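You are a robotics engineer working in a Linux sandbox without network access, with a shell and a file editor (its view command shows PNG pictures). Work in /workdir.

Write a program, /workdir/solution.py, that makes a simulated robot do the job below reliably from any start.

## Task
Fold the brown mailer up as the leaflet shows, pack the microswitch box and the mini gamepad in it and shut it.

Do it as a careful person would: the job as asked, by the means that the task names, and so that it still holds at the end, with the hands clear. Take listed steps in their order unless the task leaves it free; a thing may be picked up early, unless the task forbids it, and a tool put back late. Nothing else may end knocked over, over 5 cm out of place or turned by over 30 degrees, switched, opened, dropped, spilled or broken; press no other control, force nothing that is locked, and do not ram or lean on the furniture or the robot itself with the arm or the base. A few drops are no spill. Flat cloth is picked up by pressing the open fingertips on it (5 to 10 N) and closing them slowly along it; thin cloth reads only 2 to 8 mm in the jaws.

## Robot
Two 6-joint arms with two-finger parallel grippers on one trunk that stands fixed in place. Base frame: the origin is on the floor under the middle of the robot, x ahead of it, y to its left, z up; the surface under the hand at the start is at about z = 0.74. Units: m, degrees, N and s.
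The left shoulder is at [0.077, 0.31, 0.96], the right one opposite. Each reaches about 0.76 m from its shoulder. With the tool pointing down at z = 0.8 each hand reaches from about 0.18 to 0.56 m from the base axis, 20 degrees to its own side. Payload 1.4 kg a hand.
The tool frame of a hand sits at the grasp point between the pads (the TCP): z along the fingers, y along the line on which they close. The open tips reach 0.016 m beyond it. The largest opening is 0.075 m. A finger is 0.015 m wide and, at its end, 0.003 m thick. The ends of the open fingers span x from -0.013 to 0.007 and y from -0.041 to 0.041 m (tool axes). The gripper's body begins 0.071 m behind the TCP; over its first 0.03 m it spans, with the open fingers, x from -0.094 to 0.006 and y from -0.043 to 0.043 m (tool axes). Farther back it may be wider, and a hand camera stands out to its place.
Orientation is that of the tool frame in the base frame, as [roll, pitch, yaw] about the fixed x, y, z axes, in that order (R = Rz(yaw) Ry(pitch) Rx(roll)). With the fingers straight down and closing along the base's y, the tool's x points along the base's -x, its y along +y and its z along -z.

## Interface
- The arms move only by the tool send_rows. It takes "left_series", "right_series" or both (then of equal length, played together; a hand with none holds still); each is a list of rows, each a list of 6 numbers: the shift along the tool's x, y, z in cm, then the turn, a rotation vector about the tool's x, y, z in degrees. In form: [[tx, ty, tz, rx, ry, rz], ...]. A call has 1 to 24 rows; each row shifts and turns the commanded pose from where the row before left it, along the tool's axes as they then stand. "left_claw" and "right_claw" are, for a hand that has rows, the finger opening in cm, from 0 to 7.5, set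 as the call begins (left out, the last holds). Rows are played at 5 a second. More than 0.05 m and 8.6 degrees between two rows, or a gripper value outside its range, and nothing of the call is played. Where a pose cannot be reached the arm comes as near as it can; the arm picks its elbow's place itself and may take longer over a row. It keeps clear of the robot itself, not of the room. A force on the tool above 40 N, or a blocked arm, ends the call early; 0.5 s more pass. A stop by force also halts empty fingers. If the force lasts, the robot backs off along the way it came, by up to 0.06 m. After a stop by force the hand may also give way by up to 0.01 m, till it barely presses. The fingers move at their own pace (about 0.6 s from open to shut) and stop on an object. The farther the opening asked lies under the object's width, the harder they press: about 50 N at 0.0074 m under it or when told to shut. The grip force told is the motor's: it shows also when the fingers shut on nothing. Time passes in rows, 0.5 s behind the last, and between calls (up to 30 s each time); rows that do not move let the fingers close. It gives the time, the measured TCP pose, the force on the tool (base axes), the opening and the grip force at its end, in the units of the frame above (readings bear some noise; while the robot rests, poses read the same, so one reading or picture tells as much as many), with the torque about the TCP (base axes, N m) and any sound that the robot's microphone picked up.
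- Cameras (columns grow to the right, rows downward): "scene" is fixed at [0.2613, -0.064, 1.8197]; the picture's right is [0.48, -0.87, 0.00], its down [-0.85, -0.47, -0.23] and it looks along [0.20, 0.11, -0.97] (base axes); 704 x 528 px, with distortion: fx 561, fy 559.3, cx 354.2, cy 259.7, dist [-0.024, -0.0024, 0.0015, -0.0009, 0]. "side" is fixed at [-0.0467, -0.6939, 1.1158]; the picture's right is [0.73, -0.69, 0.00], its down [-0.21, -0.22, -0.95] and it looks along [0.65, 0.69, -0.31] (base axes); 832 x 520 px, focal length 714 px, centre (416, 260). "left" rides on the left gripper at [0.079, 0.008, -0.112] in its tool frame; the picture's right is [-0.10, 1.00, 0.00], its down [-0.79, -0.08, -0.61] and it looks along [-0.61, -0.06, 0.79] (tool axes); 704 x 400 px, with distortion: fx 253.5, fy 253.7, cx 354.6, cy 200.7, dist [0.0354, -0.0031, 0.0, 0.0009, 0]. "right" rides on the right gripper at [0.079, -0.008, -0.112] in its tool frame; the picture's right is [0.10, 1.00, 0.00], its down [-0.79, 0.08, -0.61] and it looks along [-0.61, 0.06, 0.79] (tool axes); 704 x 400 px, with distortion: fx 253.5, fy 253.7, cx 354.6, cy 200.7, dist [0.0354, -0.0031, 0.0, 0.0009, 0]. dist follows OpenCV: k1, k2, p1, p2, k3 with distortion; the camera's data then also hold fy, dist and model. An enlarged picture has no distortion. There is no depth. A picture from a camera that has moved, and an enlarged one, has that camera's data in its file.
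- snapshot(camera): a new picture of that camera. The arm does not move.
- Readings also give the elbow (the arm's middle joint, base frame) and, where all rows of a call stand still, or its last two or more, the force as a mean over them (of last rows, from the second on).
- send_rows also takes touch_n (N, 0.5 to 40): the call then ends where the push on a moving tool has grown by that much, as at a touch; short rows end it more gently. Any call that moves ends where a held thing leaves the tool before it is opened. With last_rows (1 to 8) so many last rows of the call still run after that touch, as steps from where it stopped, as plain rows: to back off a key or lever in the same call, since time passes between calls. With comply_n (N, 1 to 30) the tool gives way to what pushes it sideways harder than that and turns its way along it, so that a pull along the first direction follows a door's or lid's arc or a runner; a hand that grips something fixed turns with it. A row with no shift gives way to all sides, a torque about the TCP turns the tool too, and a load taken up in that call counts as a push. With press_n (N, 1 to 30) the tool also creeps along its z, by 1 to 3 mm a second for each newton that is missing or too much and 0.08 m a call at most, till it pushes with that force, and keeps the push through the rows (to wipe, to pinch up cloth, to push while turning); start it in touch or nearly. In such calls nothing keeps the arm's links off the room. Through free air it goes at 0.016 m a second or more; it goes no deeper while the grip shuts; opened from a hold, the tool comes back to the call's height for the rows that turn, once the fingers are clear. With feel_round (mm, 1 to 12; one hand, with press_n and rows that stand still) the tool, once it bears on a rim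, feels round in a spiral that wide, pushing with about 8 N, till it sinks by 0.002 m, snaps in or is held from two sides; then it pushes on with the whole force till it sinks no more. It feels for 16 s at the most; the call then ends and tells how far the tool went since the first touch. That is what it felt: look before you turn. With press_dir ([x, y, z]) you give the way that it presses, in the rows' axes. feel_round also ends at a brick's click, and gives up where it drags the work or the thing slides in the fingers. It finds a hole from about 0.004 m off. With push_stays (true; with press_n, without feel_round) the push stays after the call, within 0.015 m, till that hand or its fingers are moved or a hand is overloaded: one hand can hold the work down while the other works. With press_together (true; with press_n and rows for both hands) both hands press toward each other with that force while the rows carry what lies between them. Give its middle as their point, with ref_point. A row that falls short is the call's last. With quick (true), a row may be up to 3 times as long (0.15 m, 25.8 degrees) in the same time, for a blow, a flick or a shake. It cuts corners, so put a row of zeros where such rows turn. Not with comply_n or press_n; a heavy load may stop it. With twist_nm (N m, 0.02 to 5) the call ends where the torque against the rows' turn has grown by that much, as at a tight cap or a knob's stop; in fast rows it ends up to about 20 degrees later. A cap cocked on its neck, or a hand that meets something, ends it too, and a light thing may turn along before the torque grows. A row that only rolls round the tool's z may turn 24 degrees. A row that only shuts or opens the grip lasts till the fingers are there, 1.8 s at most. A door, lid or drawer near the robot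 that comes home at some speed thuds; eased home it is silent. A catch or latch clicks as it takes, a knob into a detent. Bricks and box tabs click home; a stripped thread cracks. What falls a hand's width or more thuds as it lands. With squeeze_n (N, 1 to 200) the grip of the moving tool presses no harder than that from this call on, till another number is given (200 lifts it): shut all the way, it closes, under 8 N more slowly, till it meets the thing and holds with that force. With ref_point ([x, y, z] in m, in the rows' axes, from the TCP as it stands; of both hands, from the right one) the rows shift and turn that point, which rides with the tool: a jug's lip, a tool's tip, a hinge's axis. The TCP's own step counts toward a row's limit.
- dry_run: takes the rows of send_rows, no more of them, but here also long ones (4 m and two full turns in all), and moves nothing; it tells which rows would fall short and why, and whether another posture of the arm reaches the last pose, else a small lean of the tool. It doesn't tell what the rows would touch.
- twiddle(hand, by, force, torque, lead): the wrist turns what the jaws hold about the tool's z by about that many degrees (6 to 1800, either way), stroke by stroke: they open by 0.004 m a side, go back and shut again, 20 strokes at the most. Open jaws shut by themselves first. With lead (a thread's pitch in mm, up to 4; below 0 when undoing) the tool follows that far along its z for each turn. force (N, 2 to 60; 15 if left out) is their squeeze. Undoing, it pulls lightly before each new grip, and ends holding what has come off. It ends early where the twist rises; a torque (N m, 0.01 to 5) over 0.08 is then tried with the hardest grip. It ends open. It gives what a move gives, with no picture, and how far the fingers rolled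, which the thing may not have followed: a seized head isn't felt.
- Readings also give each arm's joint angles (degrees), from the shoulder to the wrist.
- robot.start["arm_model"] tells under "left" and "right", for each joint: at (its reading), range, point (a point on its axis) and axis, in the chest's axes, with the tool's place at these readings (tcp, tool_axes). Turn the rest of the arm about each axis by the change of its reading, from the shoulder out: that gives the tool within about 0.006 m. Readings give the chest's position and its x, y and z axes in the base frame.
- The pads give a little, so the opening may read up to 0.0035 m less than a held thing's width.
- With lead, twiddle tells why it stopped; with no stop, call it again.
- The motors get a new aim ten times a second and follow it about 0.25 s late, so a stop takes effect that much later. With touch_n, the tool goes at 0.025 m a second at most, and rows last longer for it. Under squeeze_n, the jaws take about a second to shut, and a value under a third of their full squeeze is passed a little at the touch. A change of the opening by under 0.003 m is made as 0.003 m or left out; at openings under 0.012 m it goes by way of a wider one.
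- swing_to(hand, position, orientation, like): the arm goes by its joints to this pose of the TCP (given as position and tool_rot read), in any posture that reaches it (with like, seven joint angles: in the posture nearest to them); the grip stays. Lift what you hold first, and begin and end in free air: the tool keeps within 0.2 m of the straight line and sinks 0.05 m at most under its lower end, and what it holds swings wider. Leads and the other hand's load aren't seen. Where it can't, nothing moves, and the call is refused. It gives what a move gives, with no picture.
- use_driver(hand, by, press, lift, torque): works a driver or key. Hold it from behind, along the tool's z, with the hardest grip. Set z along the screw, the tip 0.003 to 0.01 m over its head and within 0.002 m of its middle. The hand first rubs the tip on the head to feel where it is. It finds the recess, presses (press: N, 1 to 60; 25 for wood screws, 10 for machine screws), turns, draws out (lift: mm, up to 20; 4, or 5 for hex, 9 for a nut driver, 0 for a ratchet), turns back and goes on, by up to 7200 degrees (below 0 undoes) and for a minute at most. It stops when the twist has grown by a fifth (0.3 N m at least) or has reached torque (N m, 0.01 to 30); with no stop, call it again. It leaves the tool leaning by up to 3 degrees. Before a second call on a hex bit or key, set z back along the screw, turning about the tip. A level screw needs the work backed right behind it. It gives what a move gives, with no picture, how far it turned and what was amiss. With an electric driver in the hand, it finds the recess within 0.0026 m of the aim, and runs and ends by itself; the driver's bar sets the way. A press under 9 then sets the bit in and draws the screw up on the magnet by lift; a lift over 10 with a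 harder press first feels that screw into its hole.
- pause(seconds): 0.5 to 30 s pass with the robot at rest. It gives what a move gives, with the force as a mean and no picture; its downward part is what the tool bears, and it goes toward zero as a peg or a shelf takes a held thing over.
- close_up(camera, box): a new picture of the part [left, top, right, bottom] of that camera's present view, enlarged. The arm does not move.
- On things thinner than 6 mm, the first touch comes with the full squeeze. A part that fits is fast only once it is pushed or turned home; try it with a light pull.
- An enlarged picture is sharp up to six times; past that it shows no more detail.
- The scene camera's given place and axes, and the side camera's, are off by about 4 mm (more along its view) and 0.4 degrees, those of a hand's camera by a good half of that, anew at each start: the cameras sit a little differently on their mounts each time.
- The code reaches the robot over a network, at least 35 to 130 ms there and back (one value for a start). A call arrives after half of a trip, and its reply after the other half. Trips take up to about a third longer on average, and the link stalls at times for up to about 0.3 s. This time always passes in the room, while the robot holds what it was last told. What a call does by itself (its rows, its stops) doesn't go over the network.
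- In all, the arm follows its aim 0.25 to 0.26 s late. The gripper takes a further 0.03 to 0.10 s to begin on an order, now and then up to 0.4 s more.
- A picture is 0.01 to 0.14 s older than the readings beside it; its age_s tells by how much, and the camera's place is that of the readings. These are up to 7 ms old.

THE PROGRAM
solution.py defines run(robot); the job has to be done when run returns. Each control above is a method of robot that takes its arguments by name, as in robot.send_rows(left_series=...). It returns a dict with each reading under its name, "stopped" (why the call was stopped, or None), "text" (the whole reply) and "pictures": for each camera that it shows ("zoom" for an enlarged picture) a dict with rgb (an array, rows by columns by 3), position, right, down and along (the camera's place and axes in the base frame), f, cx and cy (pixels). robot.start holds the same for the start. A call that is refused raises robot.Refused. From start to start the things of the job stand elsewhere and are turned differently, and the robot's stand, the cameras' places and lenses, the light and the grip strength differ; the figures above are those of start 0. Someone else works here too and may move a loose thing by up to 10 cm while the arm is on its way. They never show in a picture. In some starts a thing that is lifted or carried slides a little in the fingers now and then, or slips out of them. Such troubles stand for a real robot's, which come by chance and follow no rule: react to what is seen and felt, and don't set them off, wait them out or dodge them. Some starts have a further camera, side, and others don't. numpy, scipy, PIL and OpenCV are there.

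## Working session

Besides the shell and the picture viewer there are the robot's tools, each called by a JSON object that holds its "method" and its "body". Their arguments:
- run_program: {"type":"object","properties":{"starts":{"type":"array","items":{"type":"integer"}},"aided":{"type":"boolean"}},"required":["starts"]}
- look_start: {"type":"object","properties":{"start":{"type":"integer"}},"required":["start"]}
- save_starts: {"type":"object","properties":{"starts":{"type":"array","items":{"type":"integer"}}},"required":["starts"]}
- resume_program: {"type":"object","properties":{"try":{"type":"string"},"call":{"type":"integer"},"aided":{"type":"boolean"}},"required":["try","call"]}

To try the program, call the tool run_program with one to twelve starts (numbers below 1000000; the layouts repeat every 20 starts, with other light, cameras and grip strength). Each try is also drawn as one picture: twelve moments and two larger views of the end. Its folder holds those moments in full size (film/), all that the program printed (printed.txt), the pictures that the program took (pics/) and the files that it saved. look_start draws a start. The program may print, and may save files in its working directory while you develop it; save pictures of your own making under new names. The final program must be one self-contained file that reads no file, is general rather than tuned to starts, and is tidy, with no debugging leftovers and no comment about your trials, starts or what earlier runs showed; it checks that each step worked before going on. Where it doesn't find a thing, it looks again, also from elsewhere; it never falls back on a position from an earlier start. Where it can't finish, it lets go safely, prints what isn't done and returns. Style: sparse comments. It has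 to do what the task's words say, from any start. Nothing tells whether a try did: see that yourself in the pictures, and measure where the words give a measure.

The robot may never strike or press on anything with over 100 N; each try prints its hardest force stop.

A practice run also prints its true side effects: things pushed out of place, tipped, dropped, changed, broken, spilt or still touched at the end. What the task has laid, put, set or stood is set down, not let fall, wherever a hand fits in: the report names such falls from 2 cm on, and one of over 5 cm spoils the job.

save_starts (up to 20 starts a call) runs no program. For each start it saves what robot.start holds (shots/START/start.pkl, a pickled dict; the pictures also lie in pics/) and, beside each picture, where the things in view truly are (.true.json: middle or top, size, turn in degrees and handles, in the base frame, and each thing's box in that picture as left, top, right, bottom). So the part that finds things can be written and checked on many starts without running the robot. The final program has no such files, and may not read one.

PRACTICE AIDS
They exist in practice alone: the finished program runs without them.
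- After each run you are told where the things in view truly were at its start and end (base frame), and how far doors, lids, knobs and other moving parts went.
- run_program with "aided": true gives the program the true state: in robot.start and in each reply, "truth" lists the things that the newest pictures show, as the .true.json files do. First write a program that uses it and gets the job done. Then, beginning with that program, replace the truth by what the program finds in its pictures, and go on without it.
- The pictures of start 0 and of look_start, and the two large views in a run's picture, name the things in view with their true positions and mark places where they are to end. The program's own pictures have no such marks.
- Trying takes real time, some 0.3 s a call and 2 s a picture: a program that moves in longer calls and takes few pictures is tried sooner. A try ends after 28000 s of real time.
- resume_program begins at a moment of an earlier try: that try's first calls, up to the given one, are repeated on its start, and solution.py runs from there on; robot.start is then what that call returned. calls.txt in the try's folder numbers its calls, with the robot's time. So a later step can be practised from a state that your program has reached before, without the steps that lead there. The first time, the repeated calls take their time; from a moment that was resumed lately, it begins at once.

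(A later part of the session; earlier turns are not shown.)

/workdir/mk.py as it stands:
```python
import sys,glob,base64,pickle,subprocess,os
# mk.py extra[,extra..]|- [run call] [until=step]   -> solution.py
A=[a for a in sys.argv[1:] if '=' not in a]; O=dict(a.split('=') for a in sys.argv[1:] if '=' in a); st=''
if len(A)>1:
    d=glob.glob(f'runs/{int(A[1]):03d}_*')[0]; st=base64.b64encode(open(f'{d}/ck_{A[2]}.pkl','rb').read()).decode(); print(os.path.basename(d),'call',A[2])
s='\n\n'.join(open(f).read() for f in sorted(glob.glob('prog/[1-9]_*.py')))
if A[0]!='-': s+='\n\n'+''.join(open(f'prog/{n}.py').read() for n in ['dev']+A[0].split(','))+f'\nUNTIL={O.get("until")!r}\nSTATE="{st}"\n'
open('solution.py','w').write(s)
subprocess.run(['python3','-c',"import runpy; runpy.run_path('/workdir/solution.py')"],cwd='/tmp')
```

View /workdir/tmp/a.png

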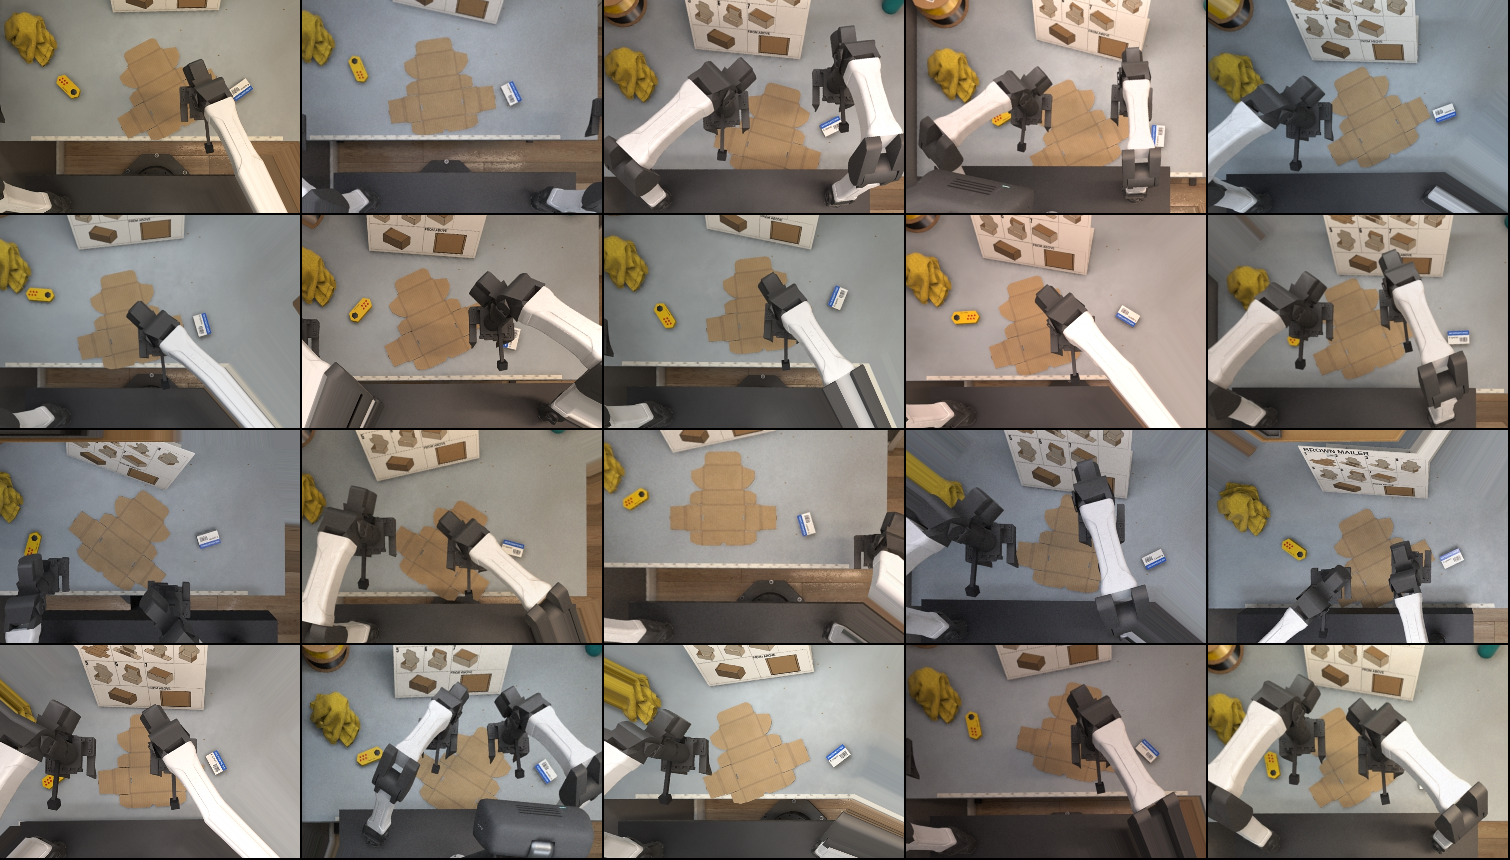

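```bash
cd /workdir; ls; wc -l prog/*.py dev.py aided.py mk.py
```

```text
dev
mk.py
mk.sh
pics
prog
rec.pkl
runs
shots
show.sh
solution.py
src
start0
tmp
  288 prog/1_rig.py
  103 prog/2_model.py
  116 prog/3_vision.py
   98 prog/4_hands.py
  493 prog/5_job.py
   49 prog/aided.py
   71 prog/dev.py
   12 prog/x.py
    9 mk.py
 1239 total
wc: aided.py: No such file or directory
```

```bash
cd /workdir; cat prog/1_rig.py prog/2_model.py prog/3_vision.py
```

```text
"""Fold the mailer, pack the microswitch box and the gamepad in it, and shut it.

Units are mm, degrees and N. The mailer's frame lies on the table under the middle of
its base, with x to the right and y toward the lid; its pose is (x, y, yaw).
"""
import re
from collections import namedtuple

import cv2
import numpy as np
from scipy.optimize import least_squares
from scipy.spatial.transform import Rotation

TABLE = 740
SQUARE = -90
HANDS = ('left', 'right')
SIDE = {'left': -1, 'right': 1}
OTHER = {'left': 'right', 'right': 'left'}
TIP = np.array([0., 0, 16])
ZERO = np.zeros(3)
DOWN = np.diag([-1., 1, -1])

Command = namedtuple('Command', 'position R margin')


class Failed(Exception):
    pass


def turn(vector):
    """Rotation matrix of a rotation vector."""
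    return cv2.Rodrigues(np.radians(np.asarray(vector, float)))[0]


def turn_of(R):
    return Rotation.from_matrix(R).as_rotvec(degrees=True)


def about_x(angle):
    return turn([angle, 0, 0])


def about_z(angle):
    return turn([0, 0, angle])


def polar(angle):
    return np.array([np.cos(np.radians(angle)), np.sin(np.radians(angle))])


def bearing(vector):
    return np.degrees(np.arctan2(vector[1], vector[0]))


def wrap(angle, period=360):
    return (angle + period / 2) % period - period / 2


def unit(vector):
    return vector / (np.linalg.norm(vector, axis=-1, keepdims=True) + 1e-9)


def tool(heading, toward=0, lean=0):
    """Fingers down, gripper body toward `heading`, tips leaning toward `toward` (degrees left of +y)."""
    way = about_z(toward) @ [0, 1, 0]
    return turn(np.cross([0, 0, -1], way) * lean) @ about_z(heading + 90) @ DOWN


def jaw(R, width, side, x=0, z=16):
    """A point of the tool on that finger which lies toward `side`."""
    return np.array([x, np.sign(R[:, 1] @ side) * width / 2, z])


class Arm:
    """Kinematics of one arm, and how its true pose differs from its readings."""
    JOINTS = [0, 1, 3, 4, 5, 6]
    # degrees per N m: what the servos yield, and what bends beyond the encoders
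    SERVO = np.degrees(1 / np.array([80, 80, 80, 11, 11, 11.]))
    FLEX = np.array([.04, .04, .04, .8, .9, .6])
    MOST_STRAIN = 9.5
    # joint offsets, camera mount (shift, turn), arm mount (shift, turn)
    SPREAD = np.repeat([1, 3, 2, .25, 1.5, .6], 3)

    def __init__(self, model, chest):
        self.at, self.limits, points, axes = (np.array(model[key], float)[self.JOINTS]
                                              for key in ('at', 'range', 'point', 'axis'))
        self.points, self.axes = 1e3 * (points + chest), unit(axes)
        self.tcp = 1e3 * (np.array(model['tcp']) + chest)
        u, _, v = np.linalg.svd(np.array(model['tool_axes']).T)
        self.R = u @ v
        self.error = np.zeros(18)

    def forward(self, q):
        R, t, points, axes = np.eye(3), ZERO, [], []
        for point, axis, angle in zip(self.points, self.axes, q - self.at):
            points.append(R @ point + t)
            axes.append(R @ axis)
            Q = turn(axis * angle)
            R, t = R @ Q, t + R @ (point - Q @ point)
        return R @ self.tcp + t, R @ self.R, np.array(points), np.array(axes)

    def inverse(self, p, R):
        """Joint angles for a pose, and their distance from the limits (negative if out of reach)."""
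        side = -np.sign(self.points[0, 1])
        swing = bearing(p - 190 * R[:, 2] - self.points[0])
        roll = wrap(swing - bearing(-R[:, 0]))
        q = np.array([side * swing, 35, 90, 40, 90, np.clip(side * roll, -100, 100)])
        for _ in range(40):
            a, A, points, axes = self.forward(q)
            miss = np.r_[p - a, 200 * np.radians(turn_of(R @ A.T))]
            if np.linalg.norm(miss) < .1:
                return q, np.abs(q[:, None] - self.limits).min()
            J = np.vstack([np.cross(axes, a - points).T, 200 * axes.T])
            step = np.degrees(np.linalg.solve(J.T @ J + 20 * np.eye(6), J.T @ miss))
            q = np.clip(q + step * min(1, 25 / np.abs(step).max()), *self.limits.T)
        return q, -np.linalg.norm(miss)

    def sag(self, q):
        p, R, points, axes = self.forward(q)
        weights = [(1, 10, points[2]), (2, 10, points[2:4].mean(0)), (3, 4.5, points[4]),
                   (4, 4, points[5]), (5, 7, p - R @ [20, 0, 130])]
        torque = sum(-w * np.cross(axes, at - points)[:, 2] * (np.arange(6) <= k) for k, w, at in weights)
        return self.FLEX * (torque / 1e3 - [0, 9, 5, .3, 0, 0])

    def true_pose(self, q, error=None, sag=None):
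        e = self.error if error is None else error
        p, R = self.forward(q + e[:6] + (self.sag(q) if sag is None else sag))[:2]
        Q = turn(e[15:])
        return self.points[0] + Q @ (p - self.points[0]) + e[12:15], Q @ R

    def command(self, point, R, force=ZERO, at=TIP):
        """The pose to command so that the tool's point `at` truly lies on `point` and pushes with `force`."""
        Q = turn(self.error[15:]).T
        point = self.points[0] + Q @ (point - self.error[12:15] - self.points[0])
        q, margin = self.inverse(point - Q @ R @ at, Q @ R)
        _, _, points, axes = self.forward(q)
        strain = np.cross(axes, point - points) @ force / 1e3 * (self.SERVO + self.FLEX)
        q = q - self.error[:6] - self.sag(q) + strain * min(1, self.MOST_STRAIN / (np.abs(strain).max() + 1e-9))
        if margin >= 0:
            margin = min((q - self.limits[:, 0]).min(), (self.limits[:, 1] - q).min())
        return Command(*self.forward(q)[:2], margin)


class Camera:
    """One picture, with the lens and the pose that it was taken with."""

    def __init__(self, name, data):
        self.name, self.rgb = name, np.asarray(data['rgb'])
        self.position = 1e3 * np.array(data['position'], float)
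        self.axes = np.column_stack([data['right'], data['down'], data['along']])
        self.focal = np.array([data['f'], data.get('fy') or data['f']])
        self.centre = np.array([data['cx'], data['cy']])
        self.dist = np.zeros(5) if data.get('dist') is None else np.array(data['dist'], float)
        self.size = np.array(self.rgb.shape[1::-1])
        smooth = cv2.GaussianBlur(self.rgb.astype('f4'), (0, 0), .7)
        self.brown = (smooth[..., 0] - smooth[..., 2]) / (smooth.sum(2) + 30)
        self.light = smooth.mean(2)

    def posed(self, position, axes):
        other = Camera.__new__(Camera)
        other.__dict__.update(self.__dict__, position=position, axes=axes)
        return other

    def nudged(self, error):
        return self.posed(self.position + error[:3], turn(error[3:]) @ self.axes)

    def depth(self, points):
        return (points - self.position) @ self.axes[:, 2]

    def project(self, points):
        d = (points - self.position) @ self.axes
        x, y = (np.clip(d[..., k] / np.maximum(d[..., 2], 1), -3, 3) for k in (0, 1))
        k1, k2, p1, p2, k3 = self.dist
        r = np.minimum(x * x + y * y, 4)
        bent = [x * k + 2 * p1 * x * y + p2 * (r + 2 * x * x), y * k + p1 * (r + 2 * y * y) + 2 * p2 * x * y]
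        return np.stack(bent, -1) * self.focal + self.centre


class Rig:
    """The robot, with moves and pictures in true coordinates."""

    def __init__(self, robot):
        self.robot = robot
        self.last = robot.start
        chest = np.array(self.last['chest position'])
        self.arms = {h: Arm(self.last['arm_model'][h], chest) for h in HANDS}
        self.aim = {h: self.reading(h) for h in HANDS}
        self.scene = Camera('scene', self.last['pictures']['scene'])
        self.scene_error = np.zeros(6)
        self.clicks = 0

    def reading(self, hand):
        R = Rotation.from_euler('xyz', self.last[hand + '_tool_rot'], degrees=True).as_matrix()
        return Command(1e3 * np.array(self.last[hand + '_position']), R, 0)

    def joints(self, hand):
        return np.array(self.last[hand + '_joint angles'], float)[Arm.JOINTS]

    def bent_joints(self, hand):
        q = self.joints(hand)
        strain = np.clip(self.arms[hand].inverse(*self.aim[hand][:2])[0] - q, -15, 15)
        return q - strain * Arm.FLEX / Arm.SERVO

    def pose(self, hand):
        return self.arms[hand].true_pose(self.bent_joints(hand))

    def tip(self, hand, at=TIP):
        p, R = self.pose(hand)
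        return p + R @ at

    def width(self, hand):
        return 1e3 * self.last[hand + '_width']

    def rows(self, ways, step, swing):
        """Rows for each hand, and for each row the number of the waypoint that it leads to."""
        rows, leads_to = {h: [] for h in ways}, []
        now = {h: self.aim[h] for h in ways}
        for i in range(max(map(len, ways.values()))):
            goal = {h: way[min(i, len(way) - 1)] for h, way in ways.items()}
            shift = {h: goal[h].position - now[h].position for h in ways}
            spin = {h: turn_of(now[h].R.T @ goal[h].R) for h in ways}
            n = max(max(np.linalg.norm(shift[h]) / step, np.linalg.norm(spin[h]) / swing) for h in ways)
            n = max(1, int(np.ceil(n)))
            for h in ways:
                for k in range(n):
                    R = now[h].R @ turn(spin[h] * k / n)
                    rows[h].append([float(v) for v in (*(R.T @ shift[h] / n / 10), *(spin[h] / n))])
            leads_to += [i] * n
            now = goal
        return rows, leads_to

    def move(self, ways, step=35, swing=8, claws=None, **options):
        """Play each hand's list of commands, all hands together."""
        for hand, way in ways.items():
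            if any(command.margin < 0 for command in way):
                raise Failed(f'the {hand} hand cannot reach its place')
        rows, leads_to = self.rows(ways, step, swing)
        options.update({h + '_claw': mm / 10 for h, mm in (claws or {}).items()})
        for i in range(0, len(leads_to), 24):
            try:
                self.last = self.robot.send_rows(**{h + '_series': r[i:i + 24] for h, r in rows.items()}, **options)
            except self.robot.Refused as refusal:
                raise Failed(f'a move was refused: {refusal}')
            text = self.last['text']
            self.clicks += len(re.findall('heard:.*click', text))
            if self.last['stopped'] or 'out of reach' in text:
                self.aim.update({h: self.reading(h) for h in ways})
                lost = re.search(r'row (\d+).*left the tool', text)
                if not lost:
                    raise Failed('an arm was stopped on its way')
                done = leads_to[min(i + int(lost.group(1)), len(leads_to)) - 1]
                return self.move({h: way[min(done, len(way) - 1):] for h, way in ways.items()}, step, swing)
        self.aim.update({h: way[-1] for h, way in ways.items()})

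    def grip(self, hand, width, **options):
        self.move({hand: [self.aim[hand]] * 2}, claws={hand: width}, **options)

    def wait(self, seconds):
        self.last = self.robot.pause(seconds=seconds)

    def raw_picture(self, name, centre=None, span=None):
        """A camera's picture as reported; of the scene camera, enlarged to `span` around `centre` if given."""
        if centre is None:
            cam = Camera(name, self.robot.snapshot(camera=name)['pictures'][name])
        else:
            size = self.scene.size
            half = size / 2 * min(1, span * self.scene.focal[0] / self.scene.depth(centre) / size[1])
            middle = np.clip(self.scene.project(centre), half, size - half)
            box = [int(v) for v in (*(middle - half), *(middle + half))]
            cam = Camera(name, self.robot.close_up(camera=name, box=box)['pictures']['zoom'])
        if name in HANDS:
            p, R, _ = self.reading(name)
            cam.mount = R.T @ (cam.position - p), R.T @ cam.axes
            cam.joints = self.bent_joints(name)
            cam.sag = self.arms[name].sag(cam.joints)
        return cam

    def corrected(self, cam, error=None):
        if cam.name not in HANDS:
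            return cam.nudged(self.scene_error if error is None else error)
        arm = self.arms[cam.name]
        e = arm.error if error is None else error
        p, R = arm.true_pose(cam.joints, e, cam.sag)
        return cam.posed(p + R @ (cam.mount[0] + e[6:9]), R @ turn(e[9:12]) @ cam.mount[1])

    def picture(self, name, centre=None, span=None):
        return self.corrected(self.raw_picture(name, centre, span))
def arc(x, y, radius, angles):
    return [tuple((x, y) + radius * polar(a)) for a in angles]


def mirrored(half):
    return half + [(-x, y) for x, y in half[::-1]]


Panel = namedtuple('Panel', 'parent pivot axis outline')
BACK, WALL_TOP, LID_END, TUCK_END = 51.5, 110.6, 209.8, 263.5
EAR_X, WING_X, INNER_X = 84.8, 76.7, 154.1


def blank():
    """The die-cut blank. Base and back wall both hinge on the table, as either may be the one that lies flat."""
    panels = {
        'base': (None, (0, BACK), (-1, 0), mirrored([(88.2, -BACK), (88.2, BACK)])),
        'front': ('base', (0, -BACK), (-1, 0),
                  mirrored(arc(0, -WALL_TOP, 11, (70, 35, 0)) + [(85.5, -WALL_TOP), (85.5, -BACK)])),
        'back': (None, (0, BACK), (1, 0), mirrored([(85.5, BACK), (85.5, WALL_TOP)])),
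        'lid': ('back', (0, WALL_TOP), (1, 0), mirrored([(78, WALL_TOP), (78, LID_END)])),
        'tuck': ('lid', (0, LID_END), (1, 0), mirrored([(72, LID_END)] + arc(50, TUCK_END - 22, 22, (0, 30, 60, 90))))}
    ear = [(EAR_X, 55), (128.5, 55), (132.5, 59), (132.5, 93.5), (108, 107.5), (EAR_X, 107.5)]
    wing = [(WING_X, 113), (90, 116), (104, 126), (127, 156), (127, 187), (78, 203.5), (WING_X, 203.5)]
    inner = [(INNER_X, 48.5), (211.5, 46), (211.5, 8), (214, 8)]
    for side, s in SIDE.items():
        for name, parent, outline in (
                ('front ear', 'front', [(x, -y) for x, y in ear]),
                ('back ear', 'back', ear),
                ('wing', 'lid', wing),
                ('outer', 'base', [(88.2, -53), (147.4, -53), (147.4, 53), (88.2, 53)]),
                ('top', f'{side} outer', [(147.4, -48.5), (INNER_X, -48.5), (INNER_X, 48.5), (147.4, 48.5)]),
                ('inner', f'{side} top', inner + [(x, -y) for x, y in inner[::-1]])):
            panels[f'{side} {name}'] = parent, (s * outline[0][0], 0), (0, -s), [(s * x, y) for x, y in outline]
    return {name: Panel(parent, np.array([*pivot, 1.5]), np.array([*axis, 0.]), np.array(outline, 'f4'))
            for name, (parent, pivot, axis, outline) in panels.items()}


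PANELS = blank()


def fold(angles):
    """Each panel's turn and shift from the flat blank, for these hinge angles."""
    frames = {None: (np.eye(3), ZERO)}
    for name, panel in PANELS.items():
        Q, (R, t) = turn(panel.axis * angles.get(name, 0)), frames[panel.parent]
        frames[name] = R @ Q, t + R @ (panel.pivot - Q @ panel.pivot)
    return frames


def on(name, angles, spot, z=1.5):
    R, t = fold(angles)[name]
    return R @ [*spot, z] + t


def placed(pose, points):
    return np.asarray(points, float) @ about_z(pose[2]).T + [pose[0], pose[1], TABLE]


class Touch(namedtuple('Touch', 'point R force at', defaults=(ZERO, TIP))):
    """The tool's point `at` on `point` of the mailer's frame, turned to R and pushing with `force`."""

    def beside(self, *shift):
        return Touch(np.add(self.point, shift), self.R, ZERO, self.at)

    def pushing(self, *force):
        return self._replace(force=np.array(force, float))

    def leaning_out(self, crease, angle):
        """The same hold on a wall that leans outward from its crease at y = `crease`."""
        Q, pivot = about_x(-np.sign(crease) * angle), np.array([0, crease, 1.5])
        return self._replace(point=pivot + Q @ (self.point - pivot), R=Q @ self.R)


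def finger_skin():
    points = []
    for z in np.arange(16, -62, -2.):
        edge = np.interp(-z, [-16, 3, 22, 35, 48], [-6, -25, -45, -60, -94])
        thickness = np.interp(-z, [-16, 10, 45, 62], [2, 7, 23, 25])
        for x in np.linspace(edge, 6, int((6 - edge) / 3) + 2):
            points += [(x, 0, z), (x, thickness * np.interp(x, [-94, -40, 6], [.3, .8, 1]), z)]
    return np.array(points)


FINGER = finger_skin()


def contact(name, angles, spot, R, moment=0, width=0, side=None):
    """Where the fingers, with their tip over `spot`, first meet a panel's outer face, and the push for a hinge moment."""
    panel, (Q, t) = PANELS[name], fold(angles)[name]
    signs = (1, -1) if side is None else (np.sign(R[:, 1] @ side),)
    skin = np.concatenate([(FINGER + [0, width / 2, 0]) * [1, s, 1] for s in signs])
    flat = (skin - TIP - [0, np.mean(signs) * width / 2, 0]) @ R.T @ Q + [*spot, 0]
    k = next(k for k in np.argsort(-flat[:, 2])
             if cv2.pointPolygonTest(panel.outline, flat[k, :2].tolist(), False) >= 0)
    lever = abs(np.cross(flat[k] - panel.pivot, panel.axis)[2])
    return Touch(Q @ [*flat[k, :2], 0] + t, R, Q[:, 2] * moment / max(lever, 15), skin[k])


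def blend(table, u):
    """The row of a table for the value u of its first column."""
    first, *others = zip(*table)
    return [np.interp(u, first, column) for column in others]
def edge_samples(gap=4):
    """For each panel, points along its rim and the outward direction there."""
    samples = {}
    for name, panel in PANELS.items():
        corners = panel.outline[::1 if cv2.contourArea(panel.outline, True) > 0 else -1].astype(float)
        rows = []
        for a, b in zip(corners, np.roll(corners, -1, 0)):
            n, (u, v) = int(np.linalg.norm(b - a) / gap), unit(b - a)
            rows += [(*(a + (k + .5) / n * (b - a)), 1.5, v, -u, 0) for k in range(n)]
        samples[name] = np.split(np.array(rows), 2, 1)
    return samples


EDGES = edge_samples()


def silhouette(cam, pose, angles):
    mask, frames = np.zeros(cam.size[::-1], 'u1'), fold(angles)
    for name, panel in PANELS.items():
        R, t = frames[name]
        rim = np.linspace(panel.outline, np.roll(panel.outline, -1, 0), 4, False, axis=1).reshape(-1, 2)
        for z in (0, 1.5, 3):
            points = placed(pose, np.c_[rim, np.full(len(rim), z)] @ R.T + t)
            points = points[cam.depth(points) > 20]
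            if len(points) > 2:
                cv2.fillPoly(mask, [(cam.project(points) * 16).astype('i4')], 1, shift=4)
    return mask


def sample(image, uv):
    uv = np.asarray(uv, 'f4')
    return cv2.remap(image, uv[..., 0].copy(), uv[..., 1].copy(), cv2.INTER_LINEAR, borderMode=cv2.BORDER_REPLICATE)


def flat_outline(cam, pose):
    """Points on the flat blank's outline: place, pixel and outward direction in the picture."""
    mask = silhouette(cam, pose, {}).astype('f4')
    flat, out = (np.concatenate(part) for part in zip(*EDGES.values()))

    def pixel(points):
        return cam.project(placed(pose, points))

    uv = pixel(flat)
    normal = unit(pixel(flat + np.cross([0, 0, .5], out)) - uv) @ [[0, -1], [1, 0]]
    normal *= np.sign(np.sum((pixel(flat + .5 * out) - uv) * normal, 1))[:, None]
    flat = flat + [0, 0, 1.5] * np.sign(np.sum((pixel(flat + [0, 0, 1]) - uv) * normal, 1))[:, None]
    uv, points = pixel(flat), placed(pose, flat)
    ok = (cam.depth(points) > 30) & (uv > 4).all(1) & (uv < cam.size - 5).all(1)
    ok &= sample(mask, uv[:, None] + np.array([[2.5], [4], [6]]) * normal[:, None]).max(1) < .3
    return points[ok], uv[ok], normal[ok]


def brown_step(cam, uv, normal, reach):
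    """How far along each normal the card gives way to a bright background, and where it does."""
    s = np.arange(-reach - 3, reach + 3.1, .5)
    line = uv[:, None] + s[:, None] * normal[:, None]
    c, light = sample(cam.brown, line), sample(cam.light, line)
    g = (c[:, :-12] + c[:, 2:-10] + c[:, 4:-8] - c[:, 8:-4] - c[:, 10:-2] - c[:, 12:]) / 3
    g = g * (light[:, 12:] > .5 * light[:, :-12]) * (c[:, :-12] > .08)
    k = np.clip((g * (1 - .3 * (s[6:-6] / reach) ** 2)).argmax(1), 1, g.shape[1] - 2)
    a, b, d = (g[np.arange(len(k)), k + i] for i in (-1, 0, 1))
    return s[6:-6][k] + .5 * np.clip(.5 * (a - d) / np.minimum(a - 2 * b + d, -1e-6), -1, 1), b > .06


def resect(cam, pose):
    """The camera's pose as the flat blank's outline tells it, or None."""
    x = np.zeros(6)
    for reach in (25, 20, 14, 10, 6, 4, 3, 3):
        points, uv, normal = flat_outline(cam.nudged(x), pose)
        if len(uv) < 100:
            return None
        step, ok = brown_step(cam, uv, normal, reach)
        if ok.sum() < 60:
            return None

        def miss(x):
            across = np.sum((cam.nudged(x).project(points) - uv) * normal, 1) - step
            return np.r_[across[ok], x / np.repeat([10, 4], 3) * reach * .3]

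        fit = least_squares(miss, x, loss='cauchy', f_scale=reach * .15)
        x = fit.x
    return cam.nudged(x) if ok.sum() > 100 and np.median(abs(fit.fun)) < .6 else None


def calibrate(rig, views, pose):
    """Fit the errors of both arms and the scene camera to views of the flat blank; returns the blank's pose."""
    Q, origin = about_z(pose[2]), placed(pose, ZERO)
    seen = [(view, (cam.position - origin) @ Q, Q.T @ cam.axes)
            for view, cam in ((view, resect(rig.corrected(view), pose)) for view in views) if cam]
    if any(sum(view.name == hand for view, _, _ in seen) < 3 for hand in HANDS):
        raise Failed('the hand cameras did not see the blank')
    spreads = {'left': Arm.SPREAD, 'right': Arm.SPREAD, 'scene': np.repeat([4, .4], 3)}

    def parts(u):
        shift, *errors = np.split(u, [3, 21, 39])
        return pose + shift * [10, 10, 1], {name: e * spread for e, (name, spread) in zip(errors, spreads.items())}

    def miss(u):
        at, errors = parts(u)
        Q, out = about_z(at[2]), []
        for view, p, R in seen:
            cam = rig.corrected(view, errors[view.name])
            shift, spin = cam.position - placed(at, p), turn_of(cam.axes @ (Q @ R).T)
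            if view.name in HANDS:
                out += [shift / .7, spin / .14]
            else:
                out += [(shift - np.cross(np.radians(spin), Q @ p)) / [.5, .5, 3], spin / [.5, .5, .1]]
        return np.concatenate(out + [u[3:]])

    fit = least_squares(miss, np.zeros(45), loss='soft_l1', f_scale=2)
    pose, errors = parts(fit.x)
    log('calib',len(seen),len(views),pose,np.round(fit.fun[:6*len(seen)].reshape(-1,6).std(0),2),[e[:6] for e in errors.values()])
    rig.scene_error = errors['scene']
    for hand in HANDS:
        rig.arms[hand].error = errors[hand]
    return pose
```

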